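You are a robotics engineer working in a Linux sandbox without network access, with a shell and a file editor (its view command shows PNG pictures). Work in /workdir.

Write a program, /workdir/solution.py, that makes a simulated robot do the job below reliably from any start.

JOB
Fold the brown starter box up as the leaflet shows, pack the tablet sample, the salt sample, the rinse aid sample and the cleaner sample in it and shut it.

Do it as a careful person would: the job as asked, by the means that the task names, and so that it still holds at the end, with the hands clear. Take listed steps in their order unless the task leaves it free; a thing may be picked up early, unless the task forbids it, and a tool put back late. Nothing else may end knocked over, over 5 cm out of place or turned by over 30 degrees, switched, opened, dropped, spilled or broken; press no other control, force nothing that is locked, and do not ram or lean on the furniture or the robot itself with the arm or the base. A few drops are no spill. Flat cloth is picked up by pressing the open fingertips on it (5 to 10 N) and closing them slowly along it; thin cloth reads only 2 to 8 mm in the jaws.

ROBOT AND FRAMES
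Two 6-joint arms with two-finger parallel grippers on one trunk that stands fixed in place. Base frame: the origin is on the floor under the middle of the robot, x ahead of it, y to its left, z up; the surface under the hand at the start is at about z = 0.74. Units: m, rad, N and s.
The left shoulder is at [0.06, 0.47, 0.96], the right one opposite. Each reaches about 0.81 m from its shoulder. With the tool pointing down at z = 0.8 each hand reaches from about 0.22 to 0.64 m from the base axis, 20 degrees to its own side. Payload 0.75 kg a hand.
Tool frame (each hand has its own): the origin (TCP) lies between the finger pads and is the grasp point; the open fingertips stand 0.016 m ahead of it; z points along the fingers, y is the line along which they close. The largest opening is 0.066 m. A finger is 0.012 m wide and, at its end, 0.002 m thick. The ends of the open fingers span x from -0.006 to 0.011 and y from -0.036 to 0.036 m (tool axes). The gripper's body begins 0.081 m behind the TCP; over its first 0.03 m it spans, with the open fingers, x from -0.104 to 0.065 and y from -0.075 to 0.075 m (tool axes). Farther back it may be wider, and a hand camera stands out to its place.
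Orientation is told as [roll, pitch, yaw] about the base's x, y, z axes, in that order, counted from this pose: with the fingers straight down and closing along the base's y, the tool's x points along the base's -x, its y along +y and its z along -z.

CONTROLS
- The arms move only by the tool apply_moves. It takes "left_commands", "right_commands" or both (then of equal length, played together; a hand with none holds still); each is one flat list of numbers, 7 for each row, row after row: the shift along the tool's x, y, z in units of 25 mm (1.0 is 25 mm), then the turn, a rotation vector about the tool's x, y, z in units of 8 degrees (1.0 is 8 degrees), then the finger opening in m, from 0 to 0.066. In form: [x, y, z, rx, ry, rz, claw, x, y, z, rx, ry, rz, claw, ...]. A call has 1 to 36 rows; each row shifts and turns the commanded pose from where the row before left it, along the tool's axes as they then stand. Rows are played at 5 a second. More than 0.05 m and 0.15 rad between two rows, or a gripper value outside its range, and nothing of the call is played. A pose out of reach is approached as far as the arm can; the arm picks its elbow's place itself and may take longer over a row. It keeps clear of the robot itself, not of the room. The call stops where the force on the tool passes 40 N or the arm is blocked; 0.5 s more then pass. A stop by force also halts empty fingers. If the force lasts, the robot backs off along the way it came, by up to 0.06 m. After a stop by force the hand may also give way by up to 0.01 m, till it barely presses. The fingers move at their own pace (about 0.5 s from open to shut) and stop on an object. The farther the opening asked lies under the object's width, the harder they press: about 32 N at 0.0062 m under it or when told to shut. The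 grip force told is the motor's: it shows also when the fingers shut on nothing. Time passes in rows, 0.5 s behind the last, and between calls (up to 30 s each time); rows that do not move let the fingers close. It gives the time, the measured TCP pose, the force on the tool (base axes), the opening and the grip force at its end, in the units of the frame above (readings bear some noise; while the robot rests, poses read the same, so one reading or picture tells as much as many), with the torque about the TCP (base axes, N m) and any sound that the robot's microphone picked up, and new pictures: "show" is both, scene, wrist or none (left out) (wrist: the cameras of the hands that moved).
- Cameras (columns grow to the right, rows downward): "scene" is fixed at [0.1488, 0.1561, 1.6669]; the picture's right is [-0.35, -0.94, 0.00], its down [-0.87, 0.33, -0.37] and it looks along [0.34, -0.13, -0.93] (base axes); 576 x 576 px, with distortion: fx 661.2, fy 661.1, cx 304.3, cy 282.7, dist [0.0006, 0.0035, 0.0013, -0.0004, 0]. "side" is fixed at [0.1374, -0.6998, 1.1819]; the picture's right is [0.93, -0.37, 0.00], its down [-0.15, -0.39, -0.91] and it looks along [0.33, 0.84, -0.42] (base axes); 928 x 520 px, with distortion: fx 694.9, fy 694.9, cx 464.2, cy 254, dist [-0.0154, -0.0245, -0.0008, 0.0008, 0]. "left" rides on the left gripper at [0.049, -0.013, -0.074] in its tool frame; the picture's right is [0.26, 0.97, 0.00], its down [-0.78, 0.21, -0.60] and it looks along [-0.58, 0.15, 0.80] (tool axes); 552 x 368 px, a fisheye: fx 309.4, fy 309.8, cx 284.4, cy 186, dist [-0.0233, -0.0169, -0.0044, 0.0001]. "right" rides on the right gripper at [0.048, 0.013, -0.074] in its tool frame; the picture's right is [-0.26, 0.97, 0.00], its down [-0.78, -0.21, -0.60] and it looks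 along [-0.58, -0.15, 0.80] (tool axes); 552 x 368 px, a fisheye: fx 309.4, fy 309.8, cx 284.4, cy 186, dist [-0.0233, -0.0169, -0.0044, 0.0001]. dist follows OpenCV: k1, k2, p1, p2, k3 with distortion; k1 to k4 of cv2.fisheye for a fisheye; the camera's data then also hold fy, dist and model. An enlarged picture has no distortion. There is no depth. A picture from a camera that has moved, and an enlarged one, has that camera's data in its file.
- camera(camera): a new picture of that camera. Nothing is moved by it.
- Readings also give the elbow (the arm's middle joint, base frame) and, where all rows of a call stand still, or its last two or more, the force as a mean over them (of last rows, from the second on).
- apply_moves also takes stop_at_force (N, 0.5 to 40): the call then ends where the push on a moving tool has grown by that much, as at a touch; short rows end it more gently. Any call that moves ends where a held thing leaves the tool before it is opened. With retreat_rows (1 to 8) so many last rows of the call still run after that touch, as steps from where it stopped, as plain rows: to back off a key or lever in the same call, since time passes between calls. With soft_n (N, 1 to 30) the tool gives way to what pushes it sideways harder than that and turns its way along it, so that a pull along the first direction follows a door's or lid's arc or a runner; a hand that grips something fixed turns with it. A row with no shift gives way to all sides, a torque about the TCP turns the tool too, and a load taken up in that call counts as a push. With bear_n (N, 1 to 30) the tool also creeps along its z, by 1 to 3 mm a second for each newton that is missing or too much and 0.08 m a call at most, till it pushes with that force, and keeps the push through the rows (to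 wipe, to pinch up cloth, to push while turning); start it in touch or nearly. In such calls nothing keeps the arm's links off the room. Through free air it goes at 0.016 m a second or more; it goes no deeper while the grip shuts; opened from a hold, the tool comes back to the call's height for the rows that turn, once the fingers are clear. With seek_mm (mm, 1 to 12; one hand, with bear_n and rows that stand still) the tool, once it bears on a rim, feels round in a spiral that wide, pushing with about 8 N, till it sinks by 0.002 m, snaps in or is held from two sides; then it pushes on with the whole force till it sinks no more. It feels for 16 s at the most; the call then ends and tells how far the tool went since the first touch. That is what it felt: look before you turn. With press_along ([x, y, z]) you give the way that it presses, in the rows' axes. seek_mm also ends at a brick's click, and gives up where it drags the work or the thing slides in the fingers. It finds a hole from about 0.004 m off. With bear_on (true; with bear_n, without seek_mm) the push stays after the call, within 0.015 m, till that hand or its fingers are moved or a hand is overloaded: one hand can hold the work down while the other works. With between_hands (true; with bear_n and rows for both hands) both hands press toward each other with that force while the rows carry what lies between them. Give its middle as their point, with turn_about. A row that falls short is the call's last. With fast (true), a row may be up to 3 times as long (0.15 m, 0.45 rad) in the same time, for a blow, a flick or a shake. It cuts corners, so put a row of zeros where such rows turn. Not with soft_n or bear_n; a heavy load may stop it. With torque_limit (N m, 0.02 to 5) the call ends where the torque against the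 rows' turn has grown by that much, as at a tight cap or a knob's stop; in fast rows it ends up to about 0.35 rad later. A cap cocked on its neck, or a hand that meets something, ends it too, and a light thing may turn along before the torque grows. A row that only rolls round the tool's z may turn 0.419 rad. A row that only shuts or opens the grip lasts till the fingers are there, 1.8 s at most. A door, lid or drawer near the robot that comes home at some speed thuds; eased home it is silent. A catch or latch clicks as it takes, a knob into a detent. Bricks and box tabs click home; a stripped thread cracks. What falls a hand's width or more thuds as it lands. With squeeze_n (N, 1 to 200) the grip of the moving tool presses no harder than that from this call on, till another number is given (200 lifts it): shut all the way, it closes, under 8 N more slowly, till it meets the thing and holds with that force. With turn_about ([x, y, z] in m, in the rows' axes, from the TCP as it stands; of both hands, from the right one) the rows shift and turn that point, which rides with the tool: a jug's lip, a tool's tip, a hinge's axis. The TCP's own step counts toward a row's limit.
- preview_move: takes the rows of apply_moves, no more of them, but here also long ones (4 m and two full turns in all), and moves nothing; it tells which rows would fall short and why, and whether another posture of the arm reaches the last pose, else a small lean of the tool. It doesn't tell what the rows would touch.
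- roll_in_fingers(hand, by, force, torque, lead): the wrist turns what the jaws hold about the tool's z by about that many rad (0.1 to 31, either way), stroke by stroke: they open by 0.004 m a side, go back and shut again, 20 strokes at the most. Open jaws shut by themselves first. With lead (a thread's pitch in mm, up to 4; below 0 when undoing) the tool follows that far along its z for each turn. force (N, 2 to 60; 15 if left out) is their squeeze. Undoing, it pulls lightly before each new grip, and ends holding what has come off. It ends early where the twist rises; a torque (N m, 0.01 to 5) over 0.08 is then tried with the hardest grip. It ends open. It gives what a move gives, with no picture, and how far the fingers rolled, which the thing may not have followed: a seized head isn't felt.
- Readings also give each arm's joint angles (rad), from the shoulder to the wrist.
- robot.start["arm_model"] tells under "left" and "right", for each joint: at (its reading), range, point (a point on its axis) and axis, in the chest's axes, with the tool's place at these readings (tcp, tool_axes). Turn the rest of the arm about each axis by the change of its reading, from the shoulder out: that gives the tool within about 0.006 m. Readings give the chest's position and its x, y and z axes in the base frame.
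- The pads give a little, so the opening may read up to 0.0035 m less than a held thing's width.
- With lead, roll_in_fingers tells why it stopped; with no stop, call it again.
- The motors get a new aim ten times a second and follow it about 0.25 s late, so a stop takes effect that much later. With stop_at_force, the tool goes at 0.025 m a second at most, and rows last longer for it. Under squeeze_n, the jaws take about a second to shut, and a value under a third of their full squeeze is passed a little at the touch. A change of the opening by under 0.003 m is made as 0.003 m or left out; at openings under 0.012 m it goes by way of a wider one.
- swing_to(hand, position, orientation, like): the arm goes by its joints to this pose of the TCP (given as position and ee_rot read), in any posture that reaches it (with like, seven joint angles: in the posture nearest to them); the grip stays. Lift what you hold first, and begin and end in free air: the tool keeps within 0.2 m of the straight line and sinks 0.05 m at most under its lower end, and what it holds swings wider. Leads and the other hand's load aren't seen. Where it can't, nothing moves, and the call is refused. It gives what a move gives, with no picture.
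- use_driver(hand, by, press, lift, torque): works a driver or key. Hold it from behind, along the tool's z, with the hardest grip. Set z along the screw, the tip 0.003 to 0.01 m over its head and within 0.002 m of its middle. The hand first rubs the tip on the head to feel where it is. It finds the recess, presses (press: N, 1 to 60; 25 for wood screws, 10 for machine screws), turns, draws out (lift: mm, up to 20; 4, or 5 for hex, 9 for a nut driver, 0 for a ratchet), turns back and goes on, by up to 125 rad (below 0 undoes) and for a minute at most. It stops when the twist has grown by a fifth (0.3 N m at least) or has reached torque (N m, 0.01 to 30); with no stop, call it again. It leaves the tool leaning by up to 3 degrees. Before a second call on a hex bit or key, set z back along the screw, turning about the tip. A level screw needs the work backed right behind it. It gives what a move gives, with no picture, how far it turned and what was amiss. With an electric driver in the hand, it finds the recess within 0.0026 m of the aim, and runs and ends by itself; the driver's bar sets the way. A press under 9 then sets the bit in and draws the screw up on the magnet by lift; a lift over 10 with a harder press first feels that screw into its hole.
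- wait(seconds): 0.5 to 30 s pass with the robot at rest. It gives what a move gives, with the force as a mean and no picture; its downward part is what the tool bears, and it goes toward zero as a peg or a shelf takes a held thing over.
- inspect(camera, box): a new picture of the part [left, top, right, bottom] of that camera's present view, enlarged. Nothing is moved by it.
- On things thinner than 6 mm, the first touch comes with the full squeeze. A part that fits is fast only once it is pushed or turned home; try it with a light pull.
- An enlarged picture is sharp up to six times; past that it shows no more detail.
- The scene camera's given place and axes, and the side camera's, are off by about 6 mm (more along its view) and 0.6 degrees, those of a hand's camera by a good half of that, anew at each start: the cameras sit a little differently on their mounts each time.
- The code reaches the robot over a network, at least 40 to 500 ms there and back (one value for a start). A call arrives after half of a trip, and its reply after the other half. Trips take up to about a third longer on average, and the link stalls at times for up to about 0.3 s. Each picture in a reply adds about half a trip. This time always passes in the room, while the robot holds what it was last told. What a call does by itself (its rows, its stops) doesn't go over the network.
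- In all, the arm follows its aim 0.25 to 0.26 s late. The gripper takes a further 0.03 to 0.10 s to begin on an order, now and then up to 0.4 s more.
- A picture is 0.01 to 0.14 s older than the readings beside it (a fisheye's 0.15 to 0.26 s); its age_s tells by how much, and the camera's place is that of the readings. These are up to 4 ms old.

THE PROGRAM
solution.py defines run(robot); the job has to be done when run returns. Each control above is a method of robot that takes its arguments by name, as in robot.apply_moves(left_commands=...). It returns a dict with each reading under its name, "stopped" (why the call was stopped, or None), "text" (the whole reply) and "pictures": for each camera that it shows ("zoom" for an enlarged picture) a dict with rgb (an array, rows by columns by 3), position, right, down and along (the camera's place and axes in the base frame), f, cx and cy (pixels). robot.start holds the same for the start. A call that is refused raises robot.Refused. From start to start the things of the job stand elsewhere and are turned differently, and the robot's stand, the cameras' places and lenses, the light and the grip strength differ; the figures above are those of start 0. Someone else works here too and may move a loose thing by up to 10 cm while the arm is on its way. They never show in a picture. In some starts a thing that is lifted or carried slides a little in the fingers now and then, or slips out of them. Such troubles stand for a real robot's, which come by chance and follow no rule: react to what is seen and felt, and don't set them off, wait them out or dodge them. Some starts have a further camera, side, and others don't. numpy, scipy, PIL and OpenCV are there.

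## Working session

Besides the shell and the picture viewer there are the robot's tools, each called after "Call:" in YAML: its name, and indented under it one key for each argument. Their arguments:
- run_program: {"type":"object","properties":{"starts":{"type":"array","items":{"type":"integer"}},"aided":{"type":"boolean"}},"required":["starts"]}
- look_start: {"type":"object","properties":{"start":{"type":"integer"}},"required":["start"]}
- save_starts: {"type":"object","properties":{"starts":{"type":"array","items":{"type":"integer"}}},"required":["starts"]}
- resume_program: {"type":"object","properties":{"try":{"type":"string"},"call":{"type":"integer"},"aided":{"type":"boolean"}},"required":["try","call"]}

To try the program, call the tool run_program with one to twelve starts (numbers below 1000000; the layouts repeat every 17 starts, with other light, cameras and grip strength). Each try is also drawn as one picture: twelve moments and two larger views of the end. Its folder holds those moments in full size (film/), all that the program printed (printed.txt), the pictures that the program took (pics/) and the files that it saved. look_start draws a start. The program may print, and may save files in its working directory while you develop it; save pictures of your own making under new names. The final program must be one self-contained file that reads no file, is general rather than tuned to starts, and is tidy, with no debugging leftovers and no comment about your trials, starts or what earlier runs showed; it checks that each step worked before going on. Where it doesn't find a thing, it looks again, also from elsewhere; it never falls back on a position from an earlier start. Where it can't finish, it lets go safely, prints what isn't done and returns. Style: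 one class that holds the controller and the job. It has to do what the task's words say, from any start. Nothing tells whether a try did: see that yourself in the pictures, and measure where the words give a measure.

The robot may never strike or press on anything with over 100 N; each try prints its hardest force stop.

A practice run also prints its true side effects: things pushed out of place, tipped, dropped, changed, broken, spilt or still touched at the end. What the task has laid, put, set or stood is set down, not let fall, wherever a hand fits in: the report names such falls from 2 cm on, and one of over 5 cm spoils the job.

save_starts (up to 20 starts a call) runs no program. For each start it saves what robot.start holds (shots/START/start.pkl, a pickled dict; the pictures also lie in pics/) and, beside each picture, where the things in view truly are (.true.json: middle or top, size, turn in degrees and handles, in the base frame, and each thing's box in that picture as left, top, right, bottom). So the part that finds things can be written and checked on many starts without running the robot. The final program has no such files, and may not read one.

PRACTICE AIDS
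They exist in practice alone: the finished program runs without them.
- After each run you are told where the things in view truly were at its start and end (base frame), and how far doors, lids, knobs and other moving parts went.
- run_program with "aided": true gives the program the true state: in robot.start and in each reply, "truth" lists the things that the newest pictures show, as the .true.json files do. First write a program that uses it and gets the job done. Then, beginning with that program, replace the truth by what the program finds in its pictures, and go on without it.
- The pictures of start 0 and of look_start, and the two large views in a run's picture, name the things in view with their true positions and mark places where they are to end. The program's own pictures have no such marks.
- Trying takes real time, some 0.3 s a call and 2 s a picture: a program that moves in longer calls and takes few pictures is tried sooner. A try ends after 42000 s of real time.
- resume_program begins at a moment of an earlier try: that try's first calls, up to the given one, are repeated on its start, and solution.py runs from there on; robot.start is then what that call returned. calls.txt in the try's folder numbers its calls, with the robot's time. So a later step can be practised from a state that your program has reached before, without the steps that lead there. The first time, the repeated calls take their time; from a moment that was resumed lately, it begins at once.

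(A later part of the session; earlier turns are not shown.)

```bash
cd /workdir; ls; wc -l src/* exp/*.py dev/*; cat src/10_head* src/20_arm*
```

```text
dev
exp
pics
runs
shots
solution.py
src
start0
view
     175 src/10_head.py
     197 src/20_arm.py
     144 src/25_plan.py
     347 src/30_vision.py
      96 src/35_things.py
     377 src/40_fold.py
     140 src/50_pack.py
     151 src/60_job.py
      45 exp/a.py
       6 exp/all.py
      10 exp/f1.py
      11 exp/f10.py
      18 exp/f11.py
       7 exp/f2.py
      10 exp/f3.py
      13 exp/f4.py
      18 exp/f5.py
      29 exp/f6.py
      15 exp/f7.py
      18 exp/f8.py
       8 exp/f9.py
      40 exp/lib_a.py
      17 exp/p1.py
      78 dev/devlib.py
  988660 dev/fits.pkl
      27 dev/kin.py
       2 dev/last.sh
      38 dev/lib0.py
      19 dev/lib1.py
       3 dev/logs.sh
       9 dev/mk.py
      17 dev/mont.py
      16 dev/off.py
      29 dev/rect.py
      19 dev/t.py
      38 dev/t2.py
      35 dev/t3.py
      30 dev/t4.py
      72 dev/vis.py
  990984 total
"""Fold the starter box, pack the four samples and shut it."""
import re
from collections import Counter

import cv2
import numpy as np
from scipy.optimize import minimize
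from scipy.spatial import ConvexHull, cKDTree
from scipy.spatial.transform import Rotation

MM = 0.001
DEG = np.pi / 180
TABLE = 0.74
HANDS = ("left", "right")
OTHER = {"left": "right", "right": "left"}
SIDE = {"left": 1, "right": -1}
OPEN = 0.066
UP = np.array([0.0, 0.0, 1.0])
FREE = np.zeros(3)
HOVER = 0.11

# Arm: link lengths, joint limits and the behaviour of the servos.
SHOULDER = {hand: np.array([0.06, 0.47 * SIDE[hand], 0.96]) for hand in HANDS}
UPPER_ARM = np.array([0.05955, 0.0, 0.3])
FOREARM = 0.3
WRIST = 0.1998
JOINT_LOW = np.array([-2.0, -1.2, 0.42, -1.9, 0.2, -2.9])
JOINT_HIGH = np.array([2.0, 1.17, 2.7, 1.9, 2.05, 2.9])
EASY_LOW = np.array([-110, -60, 42, -100, 22, -150]) * DEG
EASY_HIGH = np.array([110, 60, 150, 100, 112, 150]) * DEG
TRUNK_FRONT, TRUNK_TOP = 0.172, 0.895
READ_SIGNS = {"left": np.array([-1, 1, 1, -1, 1, -1]), "right": np.ones(6)}
FRICTION_BAND = np.array([0.09, 0.78, 0.36, 0.14, 0.18, 0.14]) * DEG
SAG = np.array([0.0, 0.144, 0.13, 0.4, 0.4, 0.0]) * DEG
STIFFNESS = np.array([43.0, 130.0, 227.0, 10.4, 37.0, 10.4])
TOOL_DOWN = np.diag([-1.0, 1.0, -1.0])
FLANGE = np.array([[0.0, 0.0, 1.0], [0.0, 1.0, 0.0], [-1.0, 0.0, 0.0]])

# Hand, in tool axes (mm). A finger is given for the +y side of a shut hand.
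FINGERTIP = np.array([2.6, 0.0, 16.5]) * MM
FINGER = np.array([
    [7.4, 0.5, 17.0], [-2.1, 0.5, 16.2], [7.4, 1.6, 17.0], [-2.1, 1.6, 16.2],
    [16.5, 5.0, -28], [15, 26, -28], [-19, 5, -28], [-19, 26, -28],
    [27, 6, -42], [27, 26, -42], [27, 7, -60], [27, 26, -60],
    [-33, 7, -64], [-33, 26, -64], [12, 7, -81], [12, 26, -81], [-26, 7, -81], [-26, 26, -81]]) * MM
FINGER_OUTLINE = [((7.4, 1.6, 17.0), (12.0, 16.6, -10.0)), ((7.4, 0.6, 17.0), (-2.1, 0.5, 16.2)),
                  ((-2.1, 0.5, 16.2), (-13.5, 3.5, -13.8))]
FINGER_FACES = ConvexHull(FINGER).equations
HAND_BLOCKS = np.array([((-30, -75, -109), (16, 75, -81)), ((-33, -40, -109), (30, 40, -100)),
                        ((40, -27, -96), (66, 27, -70)), ((-104, -24, -158), (-52, 24, -104)),
                        ((-55, -22, -150), (22, 22, -105)), ((-42, -32, -215), (22, 32, -145))]) * MM

# The blank, lying flat (mm): x across, y from the front wall to the lid, z up from the card's middle.
CARD = 3.0
PANELS = {
    "base": (None, None, None, [(-91.5, -71.5), (91.5, -71.5), (91.5, 71.5), (-91.5, 71.5)], ""),
    "front": ("base", (0, -71.5), (-1, 0), [(-91.5, -116.5), (91.5, -116.5), (91.5, -71.5), (-91.5, -71.5)], "13"),
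    "top": ("front", (0, -116.5), (-1, 0), [(-88.5, -123.5), (88.5, -123.5), (88.5, -116.5), (-88.5, -116.5)], "13"),
    "inner": ("top", (0, -123.5), (-1, 0),
              [(-88.5, -123.5), (-85.5, -165.5), (-68, -165.5), (-65, -168.5), (-35, -168.5), (-32, -165.5),
               (32, -165.5), (35, -168.5), (65, -168.5), (68, -165.5), (85.5, -165.5), (88.5, -123.5)], "013579a"),
    "back": ("base", (0, 71.5), (1, 0), [(-91.5, 71.5), (91.5, 71.5), (91.5, 116.5), (-91.5, 116.5)], "13"),
    "lid": ("back", (0, 116.5), (1, 0), [(-87, 116.5), (87, 116.5), (87, 249.5), (-87, 249.5)], ""),
    "flap": ("lid", (0, 249.5), (1, 0), [(-82, 249.5), (82, 249.5), (70, 286), (-70, 286)], "123"),
}
for sign, mark in ((1, "+"), (-1, "-")):
    for name, parent, pivot, axis, corners, cuts in (
            ("side", "base", (91.5, 0), (0, -1), [(91.5, -68), (136.5, -68), (136.5, 68), (91.5, 68)], "1"),
            ("ear", "side" + mark, (115, -68), (-1, 0),
             [(94, -68), (94, -126), (124.5, -126), (134.7, -105.5), (134.7, -68)], "0123"),
            ("rear", "side" + mark, (115, 68), (1, 0),
             [(135, 68), (135, 100.5), (124.5, 121), (94.3, 121), (94.3, 68)], "0123"),
            ("wing", "lid", (87, 183), (0, -1),
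             [(87, 243), (87, 124), (95, 125.5), (103, 130.5), (110, 138), (117, 148.5), (124.5, 164), (124.5, 229)],
             "1234567")):
        PANELS[name + mark] = (parent, (sign * pivot[0], pivot[1]), (axis[0], sign * axis[1]),
                               [(sign * x, y) for x, y in corners], cuts)
FOLDS = [name for name in PANELS if name != "base"]

# The samples, in packing order: size (mm), tint (log of red and of blue over green), and berth in the box (mm, degrees).
SAMPLES = {"rinse aid": ((64, 32, 18), (-0.52, 0.47), (-35, 35, 0)),
           "cleaner": ((56, 36, 18), (0.50, -0.90), (35, 34, 0)),
           "tablet": ((62, 40, 18), (0.26, 0.52), (-31, -21, 90)),
           "salt": ((62, 40, 18), (-0.82, -0.04), (31, -21, 90))}
CORNERS = np.array([(x, y, z) for x in (-0.5, 0.5) for y in (-0.5, 0.5) for z in (0, 1)])

# Where each unknown sits in the vector that the pictures refine, and how well it is known beforehand.
SLOTS = {"left": slice(0, 12), "right": slice(12, 24), "scene": slice(24, 30), "box": slice(30, 33)}
SLOTS.update({name: slice(33 + i, 34 + i) for i, name in enumerate(FOLDS)})
ARM_SPREAD = np.r_[np.array([1.2, 1.2, 1.2, 3, 2.5, 3]) * DEG, [4 * MM] * 3, [0.4 * DEG] * 3]
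SPREAD = np.r_[ARM_SPREAD, ARM_SPREAD, [8 * MM] * 3, [0.7 * DEG] * 3, 0.05, 0.05, 0.3, [0.5] * len(FOLDS)]


def turn(vector):
    angle = np.sqrt(vector[0] ** 2 + vector[1] ** 2 + vector[2] ** 2)
    if angle < 1e-12:
        return np.eye(3)
    x, y, z = np.asarray(vector) / angle
    cross = np.array([[0, -z, y], [z, 0, -x], [-y, x, 0]])
    return np.eye(3) + np.sin(angle) * cross + (1 - np.cos(angle)) * cross @ cross


def turn_vector(matrix):
    return Rotation.from_matrix(matrix).as_rotvec()


def about_x(angle):
    c, s = np.cos(angle), np.sin(angle)
    return np.array([[1, 0, 0], [0, c, -s], [0, s, c]])


def about_y(angle):
    c, s = np.cos(angle), np.sin(angle)
    return np.array([[c, 0, s], [0, 1, 0], [-s, 0, c]])


def about_z(angle):
    c, s = np.cos(angle), np.sin(angle)
    return np.array([[c, -s, 0], [s, c, 0], [0, 0, 1]])


def unit(vector):
    vector = np.asarray(vector, float)
    return vector / (np.linalg.norm(vector, axis=-1, keepdims=True) + 1e-12)


def wrap(angle):
    return (angle + np.pi) % (2 * np.pi) - np.pi


def attitude(heading, tilt, roll=0.0):
    """Tool axes for fingers that lean by tilt toward heading and are rolled about themselves (degrees)."""
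    return about_z(heading * DEG) @ about_y(-tilt * DEG) @ TOOL_DOWN @ about_z(roll * DEG)


def straddling(inward, tilt, lean, flip):
    """Tool axes for jaws that close across a crease. The fingers point inward by tilt and along it by lean."""
    z = inward * np.sin(tilt * DEG) - UP * np.cos(tilt * DEG)
    y = (inward * np.cos(tilt * DEG) + UP * np.sin(tilt * DEG)) * flip
    return np.stack([np.cross(y, z), y, z], 1) @ about_y(-lean * DEG)


class Setback(Exception):
    """A step did not come out as it should."""


class Unfinished(Exception):
    """A step could not be done, for all its tries."""


class StarterBoxJob:
    def __init__(self, robot):
        self.robot = robot
        self.reply = robot.start
        self.scene_camera = robot.start["pictures"]["scene"]
        self.estimate = np.zeros(len(SPREAD))
        self.sent = {hand: self.read_pose(hand) for hand in HANDS}
        self.aim = {hand: self.read_joints(hand) for hand in HANDS}
        self.heading = {hand: np.zeros(6) for hand in HANDS}
        self.trim = {hand: np.zeros(6) for hand in HANDS}
        self.push = {hand: np.zeros(3) for hand in HANDS}
        self.width = {hand: OPEN for hand in HANDS}
        self.clicks = 0
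        self.tries = Counter()
        self.doubtful = []
        self.samples = {}
        self.clutter = np.zeros((0, 3))
        self.mount = {}
        for hand in HANDS:
            place, axes = self.given_camera(robot.start["pictures"][hand])
            tcp, tool = self.read_pose(hand)
            self.mount[hand] = tool.T @ (place - tcp), tool.T @ axes
        self.edges = self.cut_edges()
        self.grids = self.panel_grids()

    # ------------------------------------------------------------------ arm model

    @staticmethod
    def chain(hand, q):
        """TCP, tool axes, elbow and wrist for six joint angles."""
        axes = about_z(q[0]) @ about_y(q[1])
        elbow = SHOULDER[hand] + axes @ UPPER_ARM
        axes = axes @ about_y(q[2] - np.pi / 2)
        wrist = elbow + FOREARM * axes[:, 0]
        axes = axes @ about_x(q[3]) @ about_y(q[4]) @ about_x(q[5])
        return wrist + WRIST * axes[:, 0], axes @ FLANGE, elbow, wrist

    @staticmethod
    def solve(hand, tcp, tool):
        """Joint angles for a tool pose; the arm is stretched toward a pose that is out of reach."""
        reach = tcp - WRIST * tool[:, 2] - SHOULDER[hand]
        upper, lean = np.linalg.norm(UPPER_ARM), np.arctan2(UPPER_ARM[2], UPPER_ARM[0])
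        span = min(np.linalg.norm(reach), upper + FOREARM - 1e-6)
        rise = np.arctan2(reach[2], np.hypot(reach[0], reach[1]))
        rise += np.arccos((upper ** 2 + span ** 2 - FOREARM ** 2) / (2 * upper * span))
        bend = np.arccos((upper ** 2 + FOREARM ** 2 - span ** 2) / (2 * upper * FOREARM))
        q = [np.arctan2(reach[1], reach[0]), lean - rise, 1.5 * np.pi - bend - lean]
        rest = (about_z(q[0]) @ about_y(q[1] + q[2] - np.pi / 2)).T @ tool @ FLANGE.T
        return np.array(q + [np.arctan2(rest[1, 0], -rest[2, 0]), np.arccos(np.clip(rest[0, 0], -1, 1)),
                             np.arctan2(rest[0, 1], rest[0, 2])])

    def joint_axes(self, hand, q):
        """The direction of each joint's axis and a point on it."""
        _, tool, elbow, wrist = self.chain(hand, q)
        level = about_z(q[0])[:, 1]
        forearm = unit(wrist - elbow)
        directions = np.array([[0, 0, 1], level, level, forearm, turn(forearm * q[3]) @ level, tool[:, 2]])
        return directions, np.array([SHOULDER[hand], SHOULDER[hand], elbow, wrist, wrist, wrist])

    def tip_jacobian(self, hand, q):
        tcp, tool, _, _ = self.chain(hand, q)
        directions, points = self.joint_axes(hand, q)
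        return np.cross(directions, tcp + tool @ FINGERTIP - points).T

    def weight_torque(self, hand, q):
        tcp, tool, elbow, wrist = self.chain(hand, q)
        directions, points = self.joint_axes(hand, q)
        torque = np.zeros(6)
        for mass, centre, joints in ((0.8, 0.75 * elbow + 0.25 * SHOULDER[hand], 2), (0.75, (elbow + wrist) / 2, 3),
                                     (0.1, wrist, 3), (0.75, tcp + tool @ [-0.01, 0, -0.11], 6)):
            torque[:joints] -= 9.81 * mass * np.cross(directions, centre - points)[:joints, 2]
        return torque

    def read_pose(self, hand):
        angles = self.reply[hand + "_ee_rot"]
        return np.array(self.reply[hand + "_position"]), Rotation.from_euler("xyz", angles).as_matrix() @ TOOL_DOWN

    def read_joints(self, hand):
        return self.solve(hand, *self.read_pose(hand))

    def joints(self, hand):
        """The true joint angles: the readings with the calibrated offsets."""
        return self.read_joints(hand) + self.estimate[SLOTS[hand]][:6]

    def tip(self, hand, finger=0, q=None, width=None):
        """Where the middle of the fingertips is (finger 0), or the tip of the finger on the -y or +y side."""
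        tcp, tool, _, _ = self.chain(hand, self.joints(hand) if q is None else q)
        width = self.reply[hand + "_width"] if width is None else width
        return tcp + tool @ (FINGERTIP + [0, finger * width / 2, 0])

    def posture(self, hand, point, tool, finger=0, width=0.0):
        """Joint angles that put a fingertip at a point."""
        return self.solve(hand, point - tool @ (FINGERTIP + [0, finger * width / 2, 0]), tool)

    @staticmethod
    def in_range(q):
        return bool(np.all(q > JOINT_LOW) and np.all(q < JOINT_HIGH))

    def hand_parts(self, width):
        """The hand as convex parts in tool axes: the two fingers first."""
        parts = [(FINGER + [0, width / 2, 0]) * [1, side, 1] for side in (-1, 1)]
        for low, high in HAND_BLOCKS:
            parts.append(np.array(np.meshgrid(*zip(low, high))).reshape(3, -1).T)
        return parts

    def arm_parts(self, hand, q, width):
        tcp, tool, elbow, wrist = self.chain(hand, q)
        parts = [tcp + part @ tool.T for part in self.hand_parts(width)]
        corners = np.vstack([np.eye(3), -np.eye(3)]) * 0.042
        for a, b in ((wrist, elbow), (elbow, SHOULDER[hand])):
            parts.append(np.vstack([a + corners, b + corners]))
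        return parts

    # ------------------------------------------------------------------ motion

    def command_pose(self, hand, q, push):
        """The pose to ask for, so that the soft joints end up at q and press with the force push."""
        step = q - self.aim[hand]
        self.heading[hand] = np.clip(self.heading[hand] + step / (0.04 * DEG), -1, 1)
        self.aim[hand], self.push[hand] = q, push
        lead = FRICTION_BAND * self.heading[hand] - SAG * self.weight_torque(hand, q) + self.trim[hand]
        lead += self.tip_jacobian(hand, q).T @ push / STIFFNESS
        return self.chain(hand, q - self.estimate[SLOTS[hand]][:6] + lead)[:2]

    def play(self, tracks, carrying=False, **options):
        """Play rows of (joints, opening, push) for one hand or both."""
        count = max(len(track) for track in tracks.values())
        batch, sources = {hand: [] for hand in tracks}, []
        for index in range(count):
            goals = {}
            for hand, track in tracks.items():
                q, self.width[hand], push = track[min(index, len(track) - 1)]
                goals[hand] = self.command_pose(hand, q, push)
            pieces = 1 + int(max(max(np.linalg.norm(goal[0] - self.sent[hand][0]) / 0.048,
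                                     np.linalg.norm(turn_vector(self.sent[hand][1].T @ goal[1])) / 0.145)
                                 for hand, goal in goals.items()))
            sources += [index] * pieces
            for hand, (place, axes) in goals.items():
                shift = (place - self.sent[hand][0]) / pieces
                swing = turn_vector(self.sent[hand][1].T @ axes) / pieces
                for piece in range(pieces):
                    before = self.sent[hand][1] @ turn(swing * piece)
                    batch[hand].append([*(before.T @ shift / 0.025), *(swing / (8 * DEG)), self.width[hand]])
                self.sent[hand] = place, axes
        size = -(-len(sources) // -(-len(sources) // 36))
        for first in range(0, len(sources), size):
            commands = {hand + "_commands": [float(v) for row in rows[first:first + size] for v in row]
                        for hand, rows in batch.items()}
            self.reply = self.robot.apply_moves(**commands, **options)
            self.clicks += sum(line.count("click") for line in self.reply["text"].splitlines() if "heard" in line)
            stopped = self.reply["stopped"]
            if stopped or "out of reach" in self.reply["text"]:
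                for hand in tracks:
                    self.start_afresh(hand)
                if stopped and (carrying or "left the tool" not in stopped):
                    raise Setback(stopped.split(";")[0])
                # Card that leaves the jaws is no mishap: the rest of the rows follow.
                row = re.search(r"row (\d+)", stopped or "")
                if row:
                    index = sources[min(first + int(row.group(1)), len(sources) - 1)]
                    self.play({hand: track[min(index, len(track) - 1):] for hand, track in tracks.items()})
                return

    def start_afresh(self, hand):
        """After a stop, the robot holds the hand where it has got to."""
        q = self.read_joints(hand)
        self.sent[hand] = self.chain(hand, q - SAG * self.weight_torque(hand, q))[:2]
        self.aim[hand] = self.joints(hand)
        self.heading[hand], self.trim[hand], self.push[hand] = np.zeros(6), np.zeros(6), np.zeros(3)

    def swing(self, hand, q):
        """Go to a posture straight through joint space."""
        self.trim[hand] = np.zeros(6)
        place, axes = self.command_pose(hand, q, np.zeros(3))
        angles = Rotation.from_matrix(axes @ TOOL_DOWN).as_euler("xyz")
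        self.reply = self.robot.swing_to(hand=hand, position=place.tolist(), orientation=angles.tolist(),
                                         like=np.insert(q * READ_SIGNS[hand], 2, 0.0).tolist())
        self.sent[hand] = place, axes
        if self.reply["stopped"]:
            self.start_afresh(hand)
            raise Setback(self.reply["stopped"].split(";")[0])

    def set_width(self, hand, width, **options):
        if width != self.width[hand]:
            self.play({hand: [(self.aim[hand], width, self.push[hand])]}, **options)

    def line_track(self, hand, stops, step=0.01, finger=0, start=None):
        """Rows along which a fingertip runs straight from stop to stop: (point, tool axes, opening, push)."""
        q, width, push = start or (self.aim[hand], self.width[hand], self.push[hand])
        here, tool = self.tip(hand, finger, q, width), self.chain(hand, q)[1]
        track = []
        for point, axes, opening, force in stops:
            swing = turn_vector(tool.T @ axes)
            count = 1 + int(max(np.linalg.norm(point - here) / step, np.linalg.norm(swing) / min(0.13, 12 * step),
                                abs(opening - width) / (2 * step) if finger else 0))
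            for share in np.linspace(0, 1, count + 1)[1:]:
                gap = width + (opening - width) * share if finger else opening
                q = self.posture(hand, here + (point - here) * share, tool @ turn(swing * share), finger, gap)
                track.append((q, gap, push + (np.asarray(force, float) - push) * share))
            here, tool, width, push = point, axes, opening, np.asarray(force, float)
        return track

    def glide(self, hand, point, tool=None, width=None, push=(0, 0, 0), step=0.01, finger=0, **options):
        tool = self.chain(hand, self.aim[hand])[1] if tool is None else tool
        width = self.width[hand] if width is None else width
        track = self.line_track(hand, [(np.asarray(point, float), tool, width, push)], step, finger)
        self.play({hand: track}, **options)

    def settle(self, hand, tolerance=0.8 * MM, tries=3):
        """In free air, work off what the servos still miss of the aim."""
        for _ in range(tries):
            if np.linalg.norm(self.tip(hand) - self.tip(hand, q=self.aim[hand])) < tolerance:
                return
            miss = self.aim[hand] - self.joints(hand)
            moving = np.abs(miss) > np.array([0.04, 0.04, 0.05, 0.25, 0.1, 0.5]) * DEG
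            turned = moving & (miss * self.heading[hand] <= 0)
            self.heading[hand] = np.where(moving, np.sign(miss), self.heading[hand])
            self.trim[hand] = self.trim[hand] + np.where(moving, np.where(turned, 0.5, 0.9) * miss, 0)
            self.play({hand: [(self.aim[hand], self.width[hand], self.push[hand])]})

    def parked(self, hand):
        return self.posture(hand, np.array([0.30, 0.43 * SIDE[hand], 0.95]), attitude(-20 * SIDE[hand], 5))
```

```bash
cd /workdir; cat src/25_plan* src/60_job*
```

```text
    def trace(self, hand, stops, finger=0, step=0.005, most=5.0, extra=FREE):
        """Lead a fingertip from stop to stop against a load; what it lags is made up by a push of at most so many N."""
        for point, tool, width, push in stops:
            self.glide(hand, point, tool, width, push + extra, step, finger)
            slope = self.tip_jacobian(hand, self.aim[hand])
            lag = point - self.tip(hand, finger, width=width)
            extra = extra + 0.7 * np.linalg.solve(slope / STIFFNESS @ slope.T, lag)
            extra = extra * min(1.0, most / (np.linalg.norm(extra) + 1e-9))
        return extra

    def come_down(self, hand, stop, finger=0):
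        """Swing to above a stop and lower the fingertip to it."""
        point, tool, width, _ = stop
        above = np.r_[point[:2], max(point[2] + 0.03, TABLE + HOVER)]
        self.set_width(hand, width)
        self.swing(hand, self.posture(hand, above, tool, finger, width))
        self.glide(hand, point, tool, finger=finger, step=0.012)

    def withdraw(self, hand, way=FREE):
        """Ease the push, then leave by a shift and upward, and park."""
        tool, width = self.chain(hand, self.aim[hand])[1], self.width[hand]
        here = self.tip(hand, 0, self.aim[hand], width)
        clear = here + way + UP * 0.004
        above = np.r_[clear[:2], max(clear[2] + 0.03, TABLE + HOVER)]
        track = [(self.aim[hand], width, self.push[hand] * share) for share in (0.5, 0.0)]
        track += self.line_track(hand, [(clear, tool, width, FREE), (above, tool, width, FREE)], 0.012, start=track[-1])
        self.play({hand: track})
        self.park(hand)

    def park(self, hand):
        if np.abs(self.aim[hand] - self.parked(hand)).max() > 0.01:
            self.swing(hand, self.parked(hand))

    def back_off(self):
        """Let go of whatever the hands hold or press, and take them out of the way."""
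        for hand in sorted(HANDS, key=lambda hand: np.linalg.norm(self.push[hand])) * 2:
            try:
                if self.tip(hand)[2] < TABLE + 0.19:
                    self.set_width(hand, min(self.reply[hand + "_width"] + 0.012, OPEN))
                    self.withdraw(hand, -self.chain(hand, self.aim[hand])[1][:, 2] * 0.03)
                self.park(hand)
            except (Setback, self.robot.Refused):
                self.start_afresh(hand)

    # ------------------------------------------------------------------ keeping clear

    @staticmethod
    def panel_grids():
        """Points all over each panel."""
        grids = {}
        for name, (_, _, _, corners, _) in PANELS.items():
            corners = np.array(corners, np.float32)
            spans = [np.linspace(low, high, 2 + int((high - low) / 8)) for low, high in zip(corners.min(0), corners.max(0))]
            grids[name] = np.array([(x, y, 0) for x in spans[0] for y in spans[1]
                                    if cv2.pointPolygonTest(corners, (float(x), float(y)), True) > -0.5]) * MM
        return grids

    def card_points(self, skip=()):
        """Points on those panels that stand up from the table."""
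        points = np.vstack([shift + self.grids[name] @ axes.T
                            for name, (shift, axes) in self.panel_frames().items() if name not in skip])
        return points[points[:, 2] > TABLE + 0.007]

    def arm_points(self, hand, poses):
        """Points all over an arm in some poses of (joints, opening)."""
        shares = np.array([0.0, 0.25, 0.5])[:, None, None, None]
        points = np.vstack([(part[:, None] * shares + part * (1 - shares)).reshape(-1, 3)
                            for q, width in poses for part in self.arm_parts(hand, q, width)[:-1]])
        return np.unique(np.round(points / 0.008), axis=0) * 0.008

    def gap(self, hand, q, width, points):
        """About how far a hand is from the nearest of some points."""
        tcp, tool, _, _ = self.chain(hand, q)
        local = (points - tcp) @ tool
        local = local[np.linalg.norm(local + [0, 0, 0.1], axis=1) < 0.16]
        if not len(local):
            return 0.04
        local[:, 1] = np.abs(local[:, 1])
        fingers = ((local - [0, width / 2, 0]) @ FINGER_FACES[:, :3].T + FINGER_FACES[:, 3]).max(1).min()
        blocks = np.maximum(HAND_BLOCKS[:, 0] - local[:, None], local[:, None] - HAND_BLOCKS[:, 1]).max(2).min()
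        return min(fingers, blocks)

    def crowding(self, hand, q, width, card, arm):
        """By how many mm a hand lacks room from the table, the trunk, points on the card and points on the other arm."""
        tcp, tool, _, _ = self.chain(hand, q)
        body = tcp + np.vstack([part[4:] if len(part) > 8 else part for part in self.hand_parts(width)]) @ tool.T
        lacks = [TABLE + 0.012 - body[:, 2].min(),
                 0.008 + np.minimum(TRUNK_FRONT - body[:, 0], TRUNK_TOP - body[:, 2]).max(),
                 0.006 - self.gap(hand, q, width, card), 0.022 - self.gap(hand, q, width, arm)]
        return np.maximum(lacks, 0) / MM

    @staticmethod
    def strain(q):
        """By how many degrees joints come too near their ends."""
        excess = np.maximum(np.maximum(EASY_LOW - q, q - EASY_HIGH), 0).sum() / DEG
        return excess + excess ** 2 / 10

    def rate(self, hand, options, card=None, arm=None):
        """Of options (cost, finger, stops), the one that the arm reaches best and with room to spare, and its poses."""
        card, arm = (np.zeros((0, 3)) if points is None else points for points in (card, arm))
        rated = []
        for cost, finger, stops in options:
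            keys = [stops[i] for i in np.unique(np.linspace(0, len(stops) - 1, 5).round().astype(int))]
            poses = [(self.posture(hand, point, tool, finger, width), width) for point, tool, width, _ in keys]
            cost += np.abs(np.diff([q for q, _ in poses], axis=0)).max(initial=0) // 2.6 * 100
            rated.append((cost + max(self.strain(q) for q, _ in poses), finger, stops, poses))
        best = (np.inf,)
        for cost, finger, stops, poses in sorted(rated, key=lambda entry: entry[0]):
            if cost >= best[0]:
                break
            lacks = np.max([self.crowding(hand, q, width, card, arm) for q, width in poses], 0)
            if cost + 2 * lacks.sum() < best[0]:
                best = cost + 2 * lacks.sum(), finger, stops, poses, lacks
        self.note_choice(hand, *best)
        return best[:4]

    def choose(self, hand, options, card=None, arm=None):
        return self.rate(hand, options, card, arm)[1:]

    def note_choice(self, hand, cost, finger, stops, poses, lacks):
        pass

    def bearing(self, hand, point):
        """The heading from a shoulder to a point, in degrees."""
        return np.arctan2(*(point - SHOULDER[hand])[1::-1]) / DEG

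    def hold_down(self, hand, spots, poses, force=13.0):
        """Press the card on the table with both open fingertips, clear of the other hand in the given poses."""
        options = []
        for cost, spot in spots:
            point = self.on_box(*spot, CARD)
            for veer in range(-90, 91, 15):
                for tilt in range(0, 46, 5):
                    tool = attitude(self.bearing(hand, point) + veer, tilt)
                    corner = UP * abs(tool[2] @ [4.8, 0, 0.4]) * MM
                    options += [(cost + abs(veer) / 30 + abs(tilt - 20) / 10 + (OPEN - width) * 60, 0,
                                 [(point + corner, tool, width, FREE)]) for width in (OPEN, 0.035, 0.01)]
        _, stops, _ = self.choose(hand, options, self.obstacles(), self.arm_points(OTHER[hand], poses))
        point, tool, width, _ = stops[0]
        self.come_down(hand, (point + UP * 0.008, tool, width, FREE))
        self.settle(hand, 1.5 * MM)
        self.play({hand: [(self.posture(hand, point + UP * height, tool), width, -UP * force * share)
                          for height, share in ((0.004, 0), (0.001, 0), (0, 0.15), (0, 0.4), (0, 0.7), (0, 1))]})

    # ------------------------------------------------------------------ the job

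    def check(self):
        """See from above and from both hands where the box lies now and how its doubtful panels stand."""
        card = self.footprint()
        middle = (card.min(0) + card.max(0)) / 2
        views = [self.look("scene", middle, 2 * np.linalg.norm(card - middle, axis=1).max() + 0.06)]
        frames = self.panel_frames()
        centres = [frames[name][0] + frames[name][1] @ self.grids[name].mean(0) for name in self.doubtful]
        for hand in HANDS if centres else ():
            views.append(self.glance(hand, (np.mean(centres, 0) + self.on_box(0, 0, 0) * 0.4) / 1.4))
        self.fit_box(views, self.doubtful)
        self.doubtful = []

    def fit_box(self, views, names):
        pass

    def attempt(self, what):
        """How often something has been tried before; it counts as tried once more."""
        self.tries[what] += 1
        return self.tries[what] - 1

    def persist(self, what, done, act, *details, moves=9):
        """Make one move after another, with a look after each, till the step is seen to be done."""
        for _ in range(moves):
            if done():
                return
            try:
                act(*details)
            except (Setback, self.robot.Refused) as setback:
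                print(f"{what}: {setback}")
                self.back_off()
            self.check()
        if not done():
            raise Unfinished(what)

    def bring(self, x, y, front_room, lid_room):
        """Slide the box square to the robot and near x, y (y toward its front), keeping some room beyond both ends.

        Tells whether it had to be moved."""
        side, place = self.near(), self.estimate[SLOTS["box"]]
        beside = side * self.clutter[np.abs(self.clutter[:, 0] - x) < 0.14, 1]
        low, high = beside[beside < -0.1].max(initial=-1) + lid_room, beside[beside > 0.1].min(initial=1) - front_room
        low, high = min(low, (low + high) / 2), max(high, (low + high) / 2)
        goal = np.array([x, side * np.clip(y, low, high), np.pi * (side > 0)])
        if (abs(place[0] - x) < 0.012 and abs(place[1] - goal[1]) < 0.025 and abs(wrap(place[2] - goal[2])) < 5 * DEG
                and low - 0.01 < side * place[1] < high + 0.01):
            return False
        self.drag(goal, {self.front_hand(): (0, -90 if self.angle("front") < 5 else 10), self.lid_hand(): (0, 175)})
        return True

    def raise_side(self, name, x):
        sign, hand = (1 if name.endswith("+") else -1), self.front_hand()
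        if self.bring(x, 0.01, 0.185 if x < 0.37 else 0.22, 0.3):
            return
        if self.angle(name) < 12:
            return self.crack(hand, name, -35, 0.045, harder=min(self.attempt(("crack", name)), 3))
        spots = [(abs(y + 10) / 8 + abs(x - 30) / 30, (-sign * x, y)) for x in (0, 25) for y in (-20, 0, 20, 40)]
        self.fold_over(hand, name, -35, self.on_panel(name, sign * 136.5, -35),
                       min(155 + 8 * self.attempt(("fold", name)), 175), spots)

    def turn_ear(self, name):
        hand, end = (self.front_hand(), -1) if name.startswith("ear") else (self.lid_hand(), 1)
        if not self.bring(0.395, 0.01, 0.22, 0.3):
            spots = [(abs(y) / 20 + abs(x) / 30, (x, -end * y)) for x in (-25, 0, 25) for y in (0, 20, 40)]
            self.fold_ear(hand, name, spots, min(135 + 8 * self.attempt(("fold", name)), 155))

    def close_front(self):
        hand = self.front_hand()
        if self.angle("front") < 30 and self.bring(0.395, 0.01, 0.22, 0.3):
            return
        if self.on_panel("inner", 0, -165.5)[2] < TABLE + 0.0095:
            self.crack(hand, "inner", 0, 0.042, 36, min(self.attempt(("crack", "inner")), 3))
        elif self.angle("front") < 30:
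            self.fold_over(hand, "front", 0, self.on_panel("inner", 0, -165.5), 100,
                           [(abs(y + 10) / 8, (0, y)) for y in range(-10, 31, 10)], 4)
        else:
            self.roll_front([(abs(y - 40) / 8 + abs(x) / 10, (x, y)) for x in (-15, 0, 15) for y in (40, 50, 58)])

    def raise_wing(self, name, x):
        sign, hand = (1 if name.endswith("+") else -1), self.lid_hand()
        if self.bring(x, 0.07, 0.095, 0.335):
            return
        if self.angle(name) < 12:
            return self.crack(hand, name, 196, 0.0375, harder=min(self.attempt(("crack", name)), 3))
        spots = [(abs(x - 20) / 10 + abs(y - 170) / 15, (-sign * x, y)) for x in (-20, 0, 25, 50) for y in range(130, 176, 15)]
        self.fold_over(hand, name, 196, self.on_panel(name, sign * 124.5, 196),
                       min(163 + 8 * self.attempt(("fold", name)), 180), spots)

    def raise_flap(self):
        """The flap is left short of square: its spring against the front wall is what holds the lid shut."""
        hand = self.lid_hand()
        if self.bring(0.385, 0.055, 0.095, 0.335):
            return
        if self.angle("flap") < 12:
            return self.crack(hand, "flap", 0, 0.0365, harder=min(self.attempt(("crack", "flap")), 3))
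        spots = [(abs(x) / 10 + abs(y - 180) / 15, (x, y)) for x in (-25, 0, 25) for y in range(130, 176, 15)]
        self.fold_over(hand, "flap", 0, self.on_panel("flap", 0, 286), 115 + 8 * self.attempt(("fold", "flap")), spots, 4)

    def pack_sample(self, name):
        try:
            if name in self.samples:
                self.pack(name)
        except (Setback, self.robot.Refused) as setback:
            print(f"packing the {name} sample: {setback}")
            self.back_off()
        self.find_sample(name)

    def close_lid(self):
        if self.angle("back") < 22:
            self.raise_back(70)
        else:
            self.shut_lid()

    def survey_table(self):
        for name in SAMPLES:
            self.find_sample(name)
        self.map_clutter(self.look("scene"))

    def fold_tray(self):
        near, far = ("+", "-")[::self.near()]
        for name, x in (("side" + far, 0.345), ("side" + near, 0.395)):
            self.persist("raising the side walls", lambda: self.angle(name) > 80, self.raise_side, name, x)
        for name in ("ear" + far, "ear" + near, "rear" + far, "rear" + near):
            self.persist("turning the ears in", lambda: self.angle(name) > 62, self.turn_ear, name)
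        self.persist("rolling the front wall over",
                     lambda: self.angle("front") > 80 and self.angle("top") + self.angle("inner") > 170, self.close_front)

    def fold_lid(self):
        near, far = ("+", "-")[::self.near()]
        for name, x in (("wing" + near, 0.4), ("wing" + far, 0.365)):
            self.persist("raising the lid's wings", lambda: self.angle(name) > 89, self.raise_wing, name, x)
        self.persist("raising the lid's flap", lambda: self.angle("flap") > 50, self.raise_flap)

    def fill(self):
        self.survey_table()
        for name in list(SAMPLES) * 2:
            self.find_sample(name)
            self.persist(f"packing the {name} sample", lambda: self.is_packed(name), self.pack_sample, name)

    def shut(self):
        self.persist("shutting the lid", lambda: self.angle("back") + self.angle("lid") > 172, self.close_lid, moves=5)

    def work(self):
        self.calibrate()
        self.survey_table()
        self.fold_tray()
        self.fold_lid()
        self.fill()
        self.shut()
```

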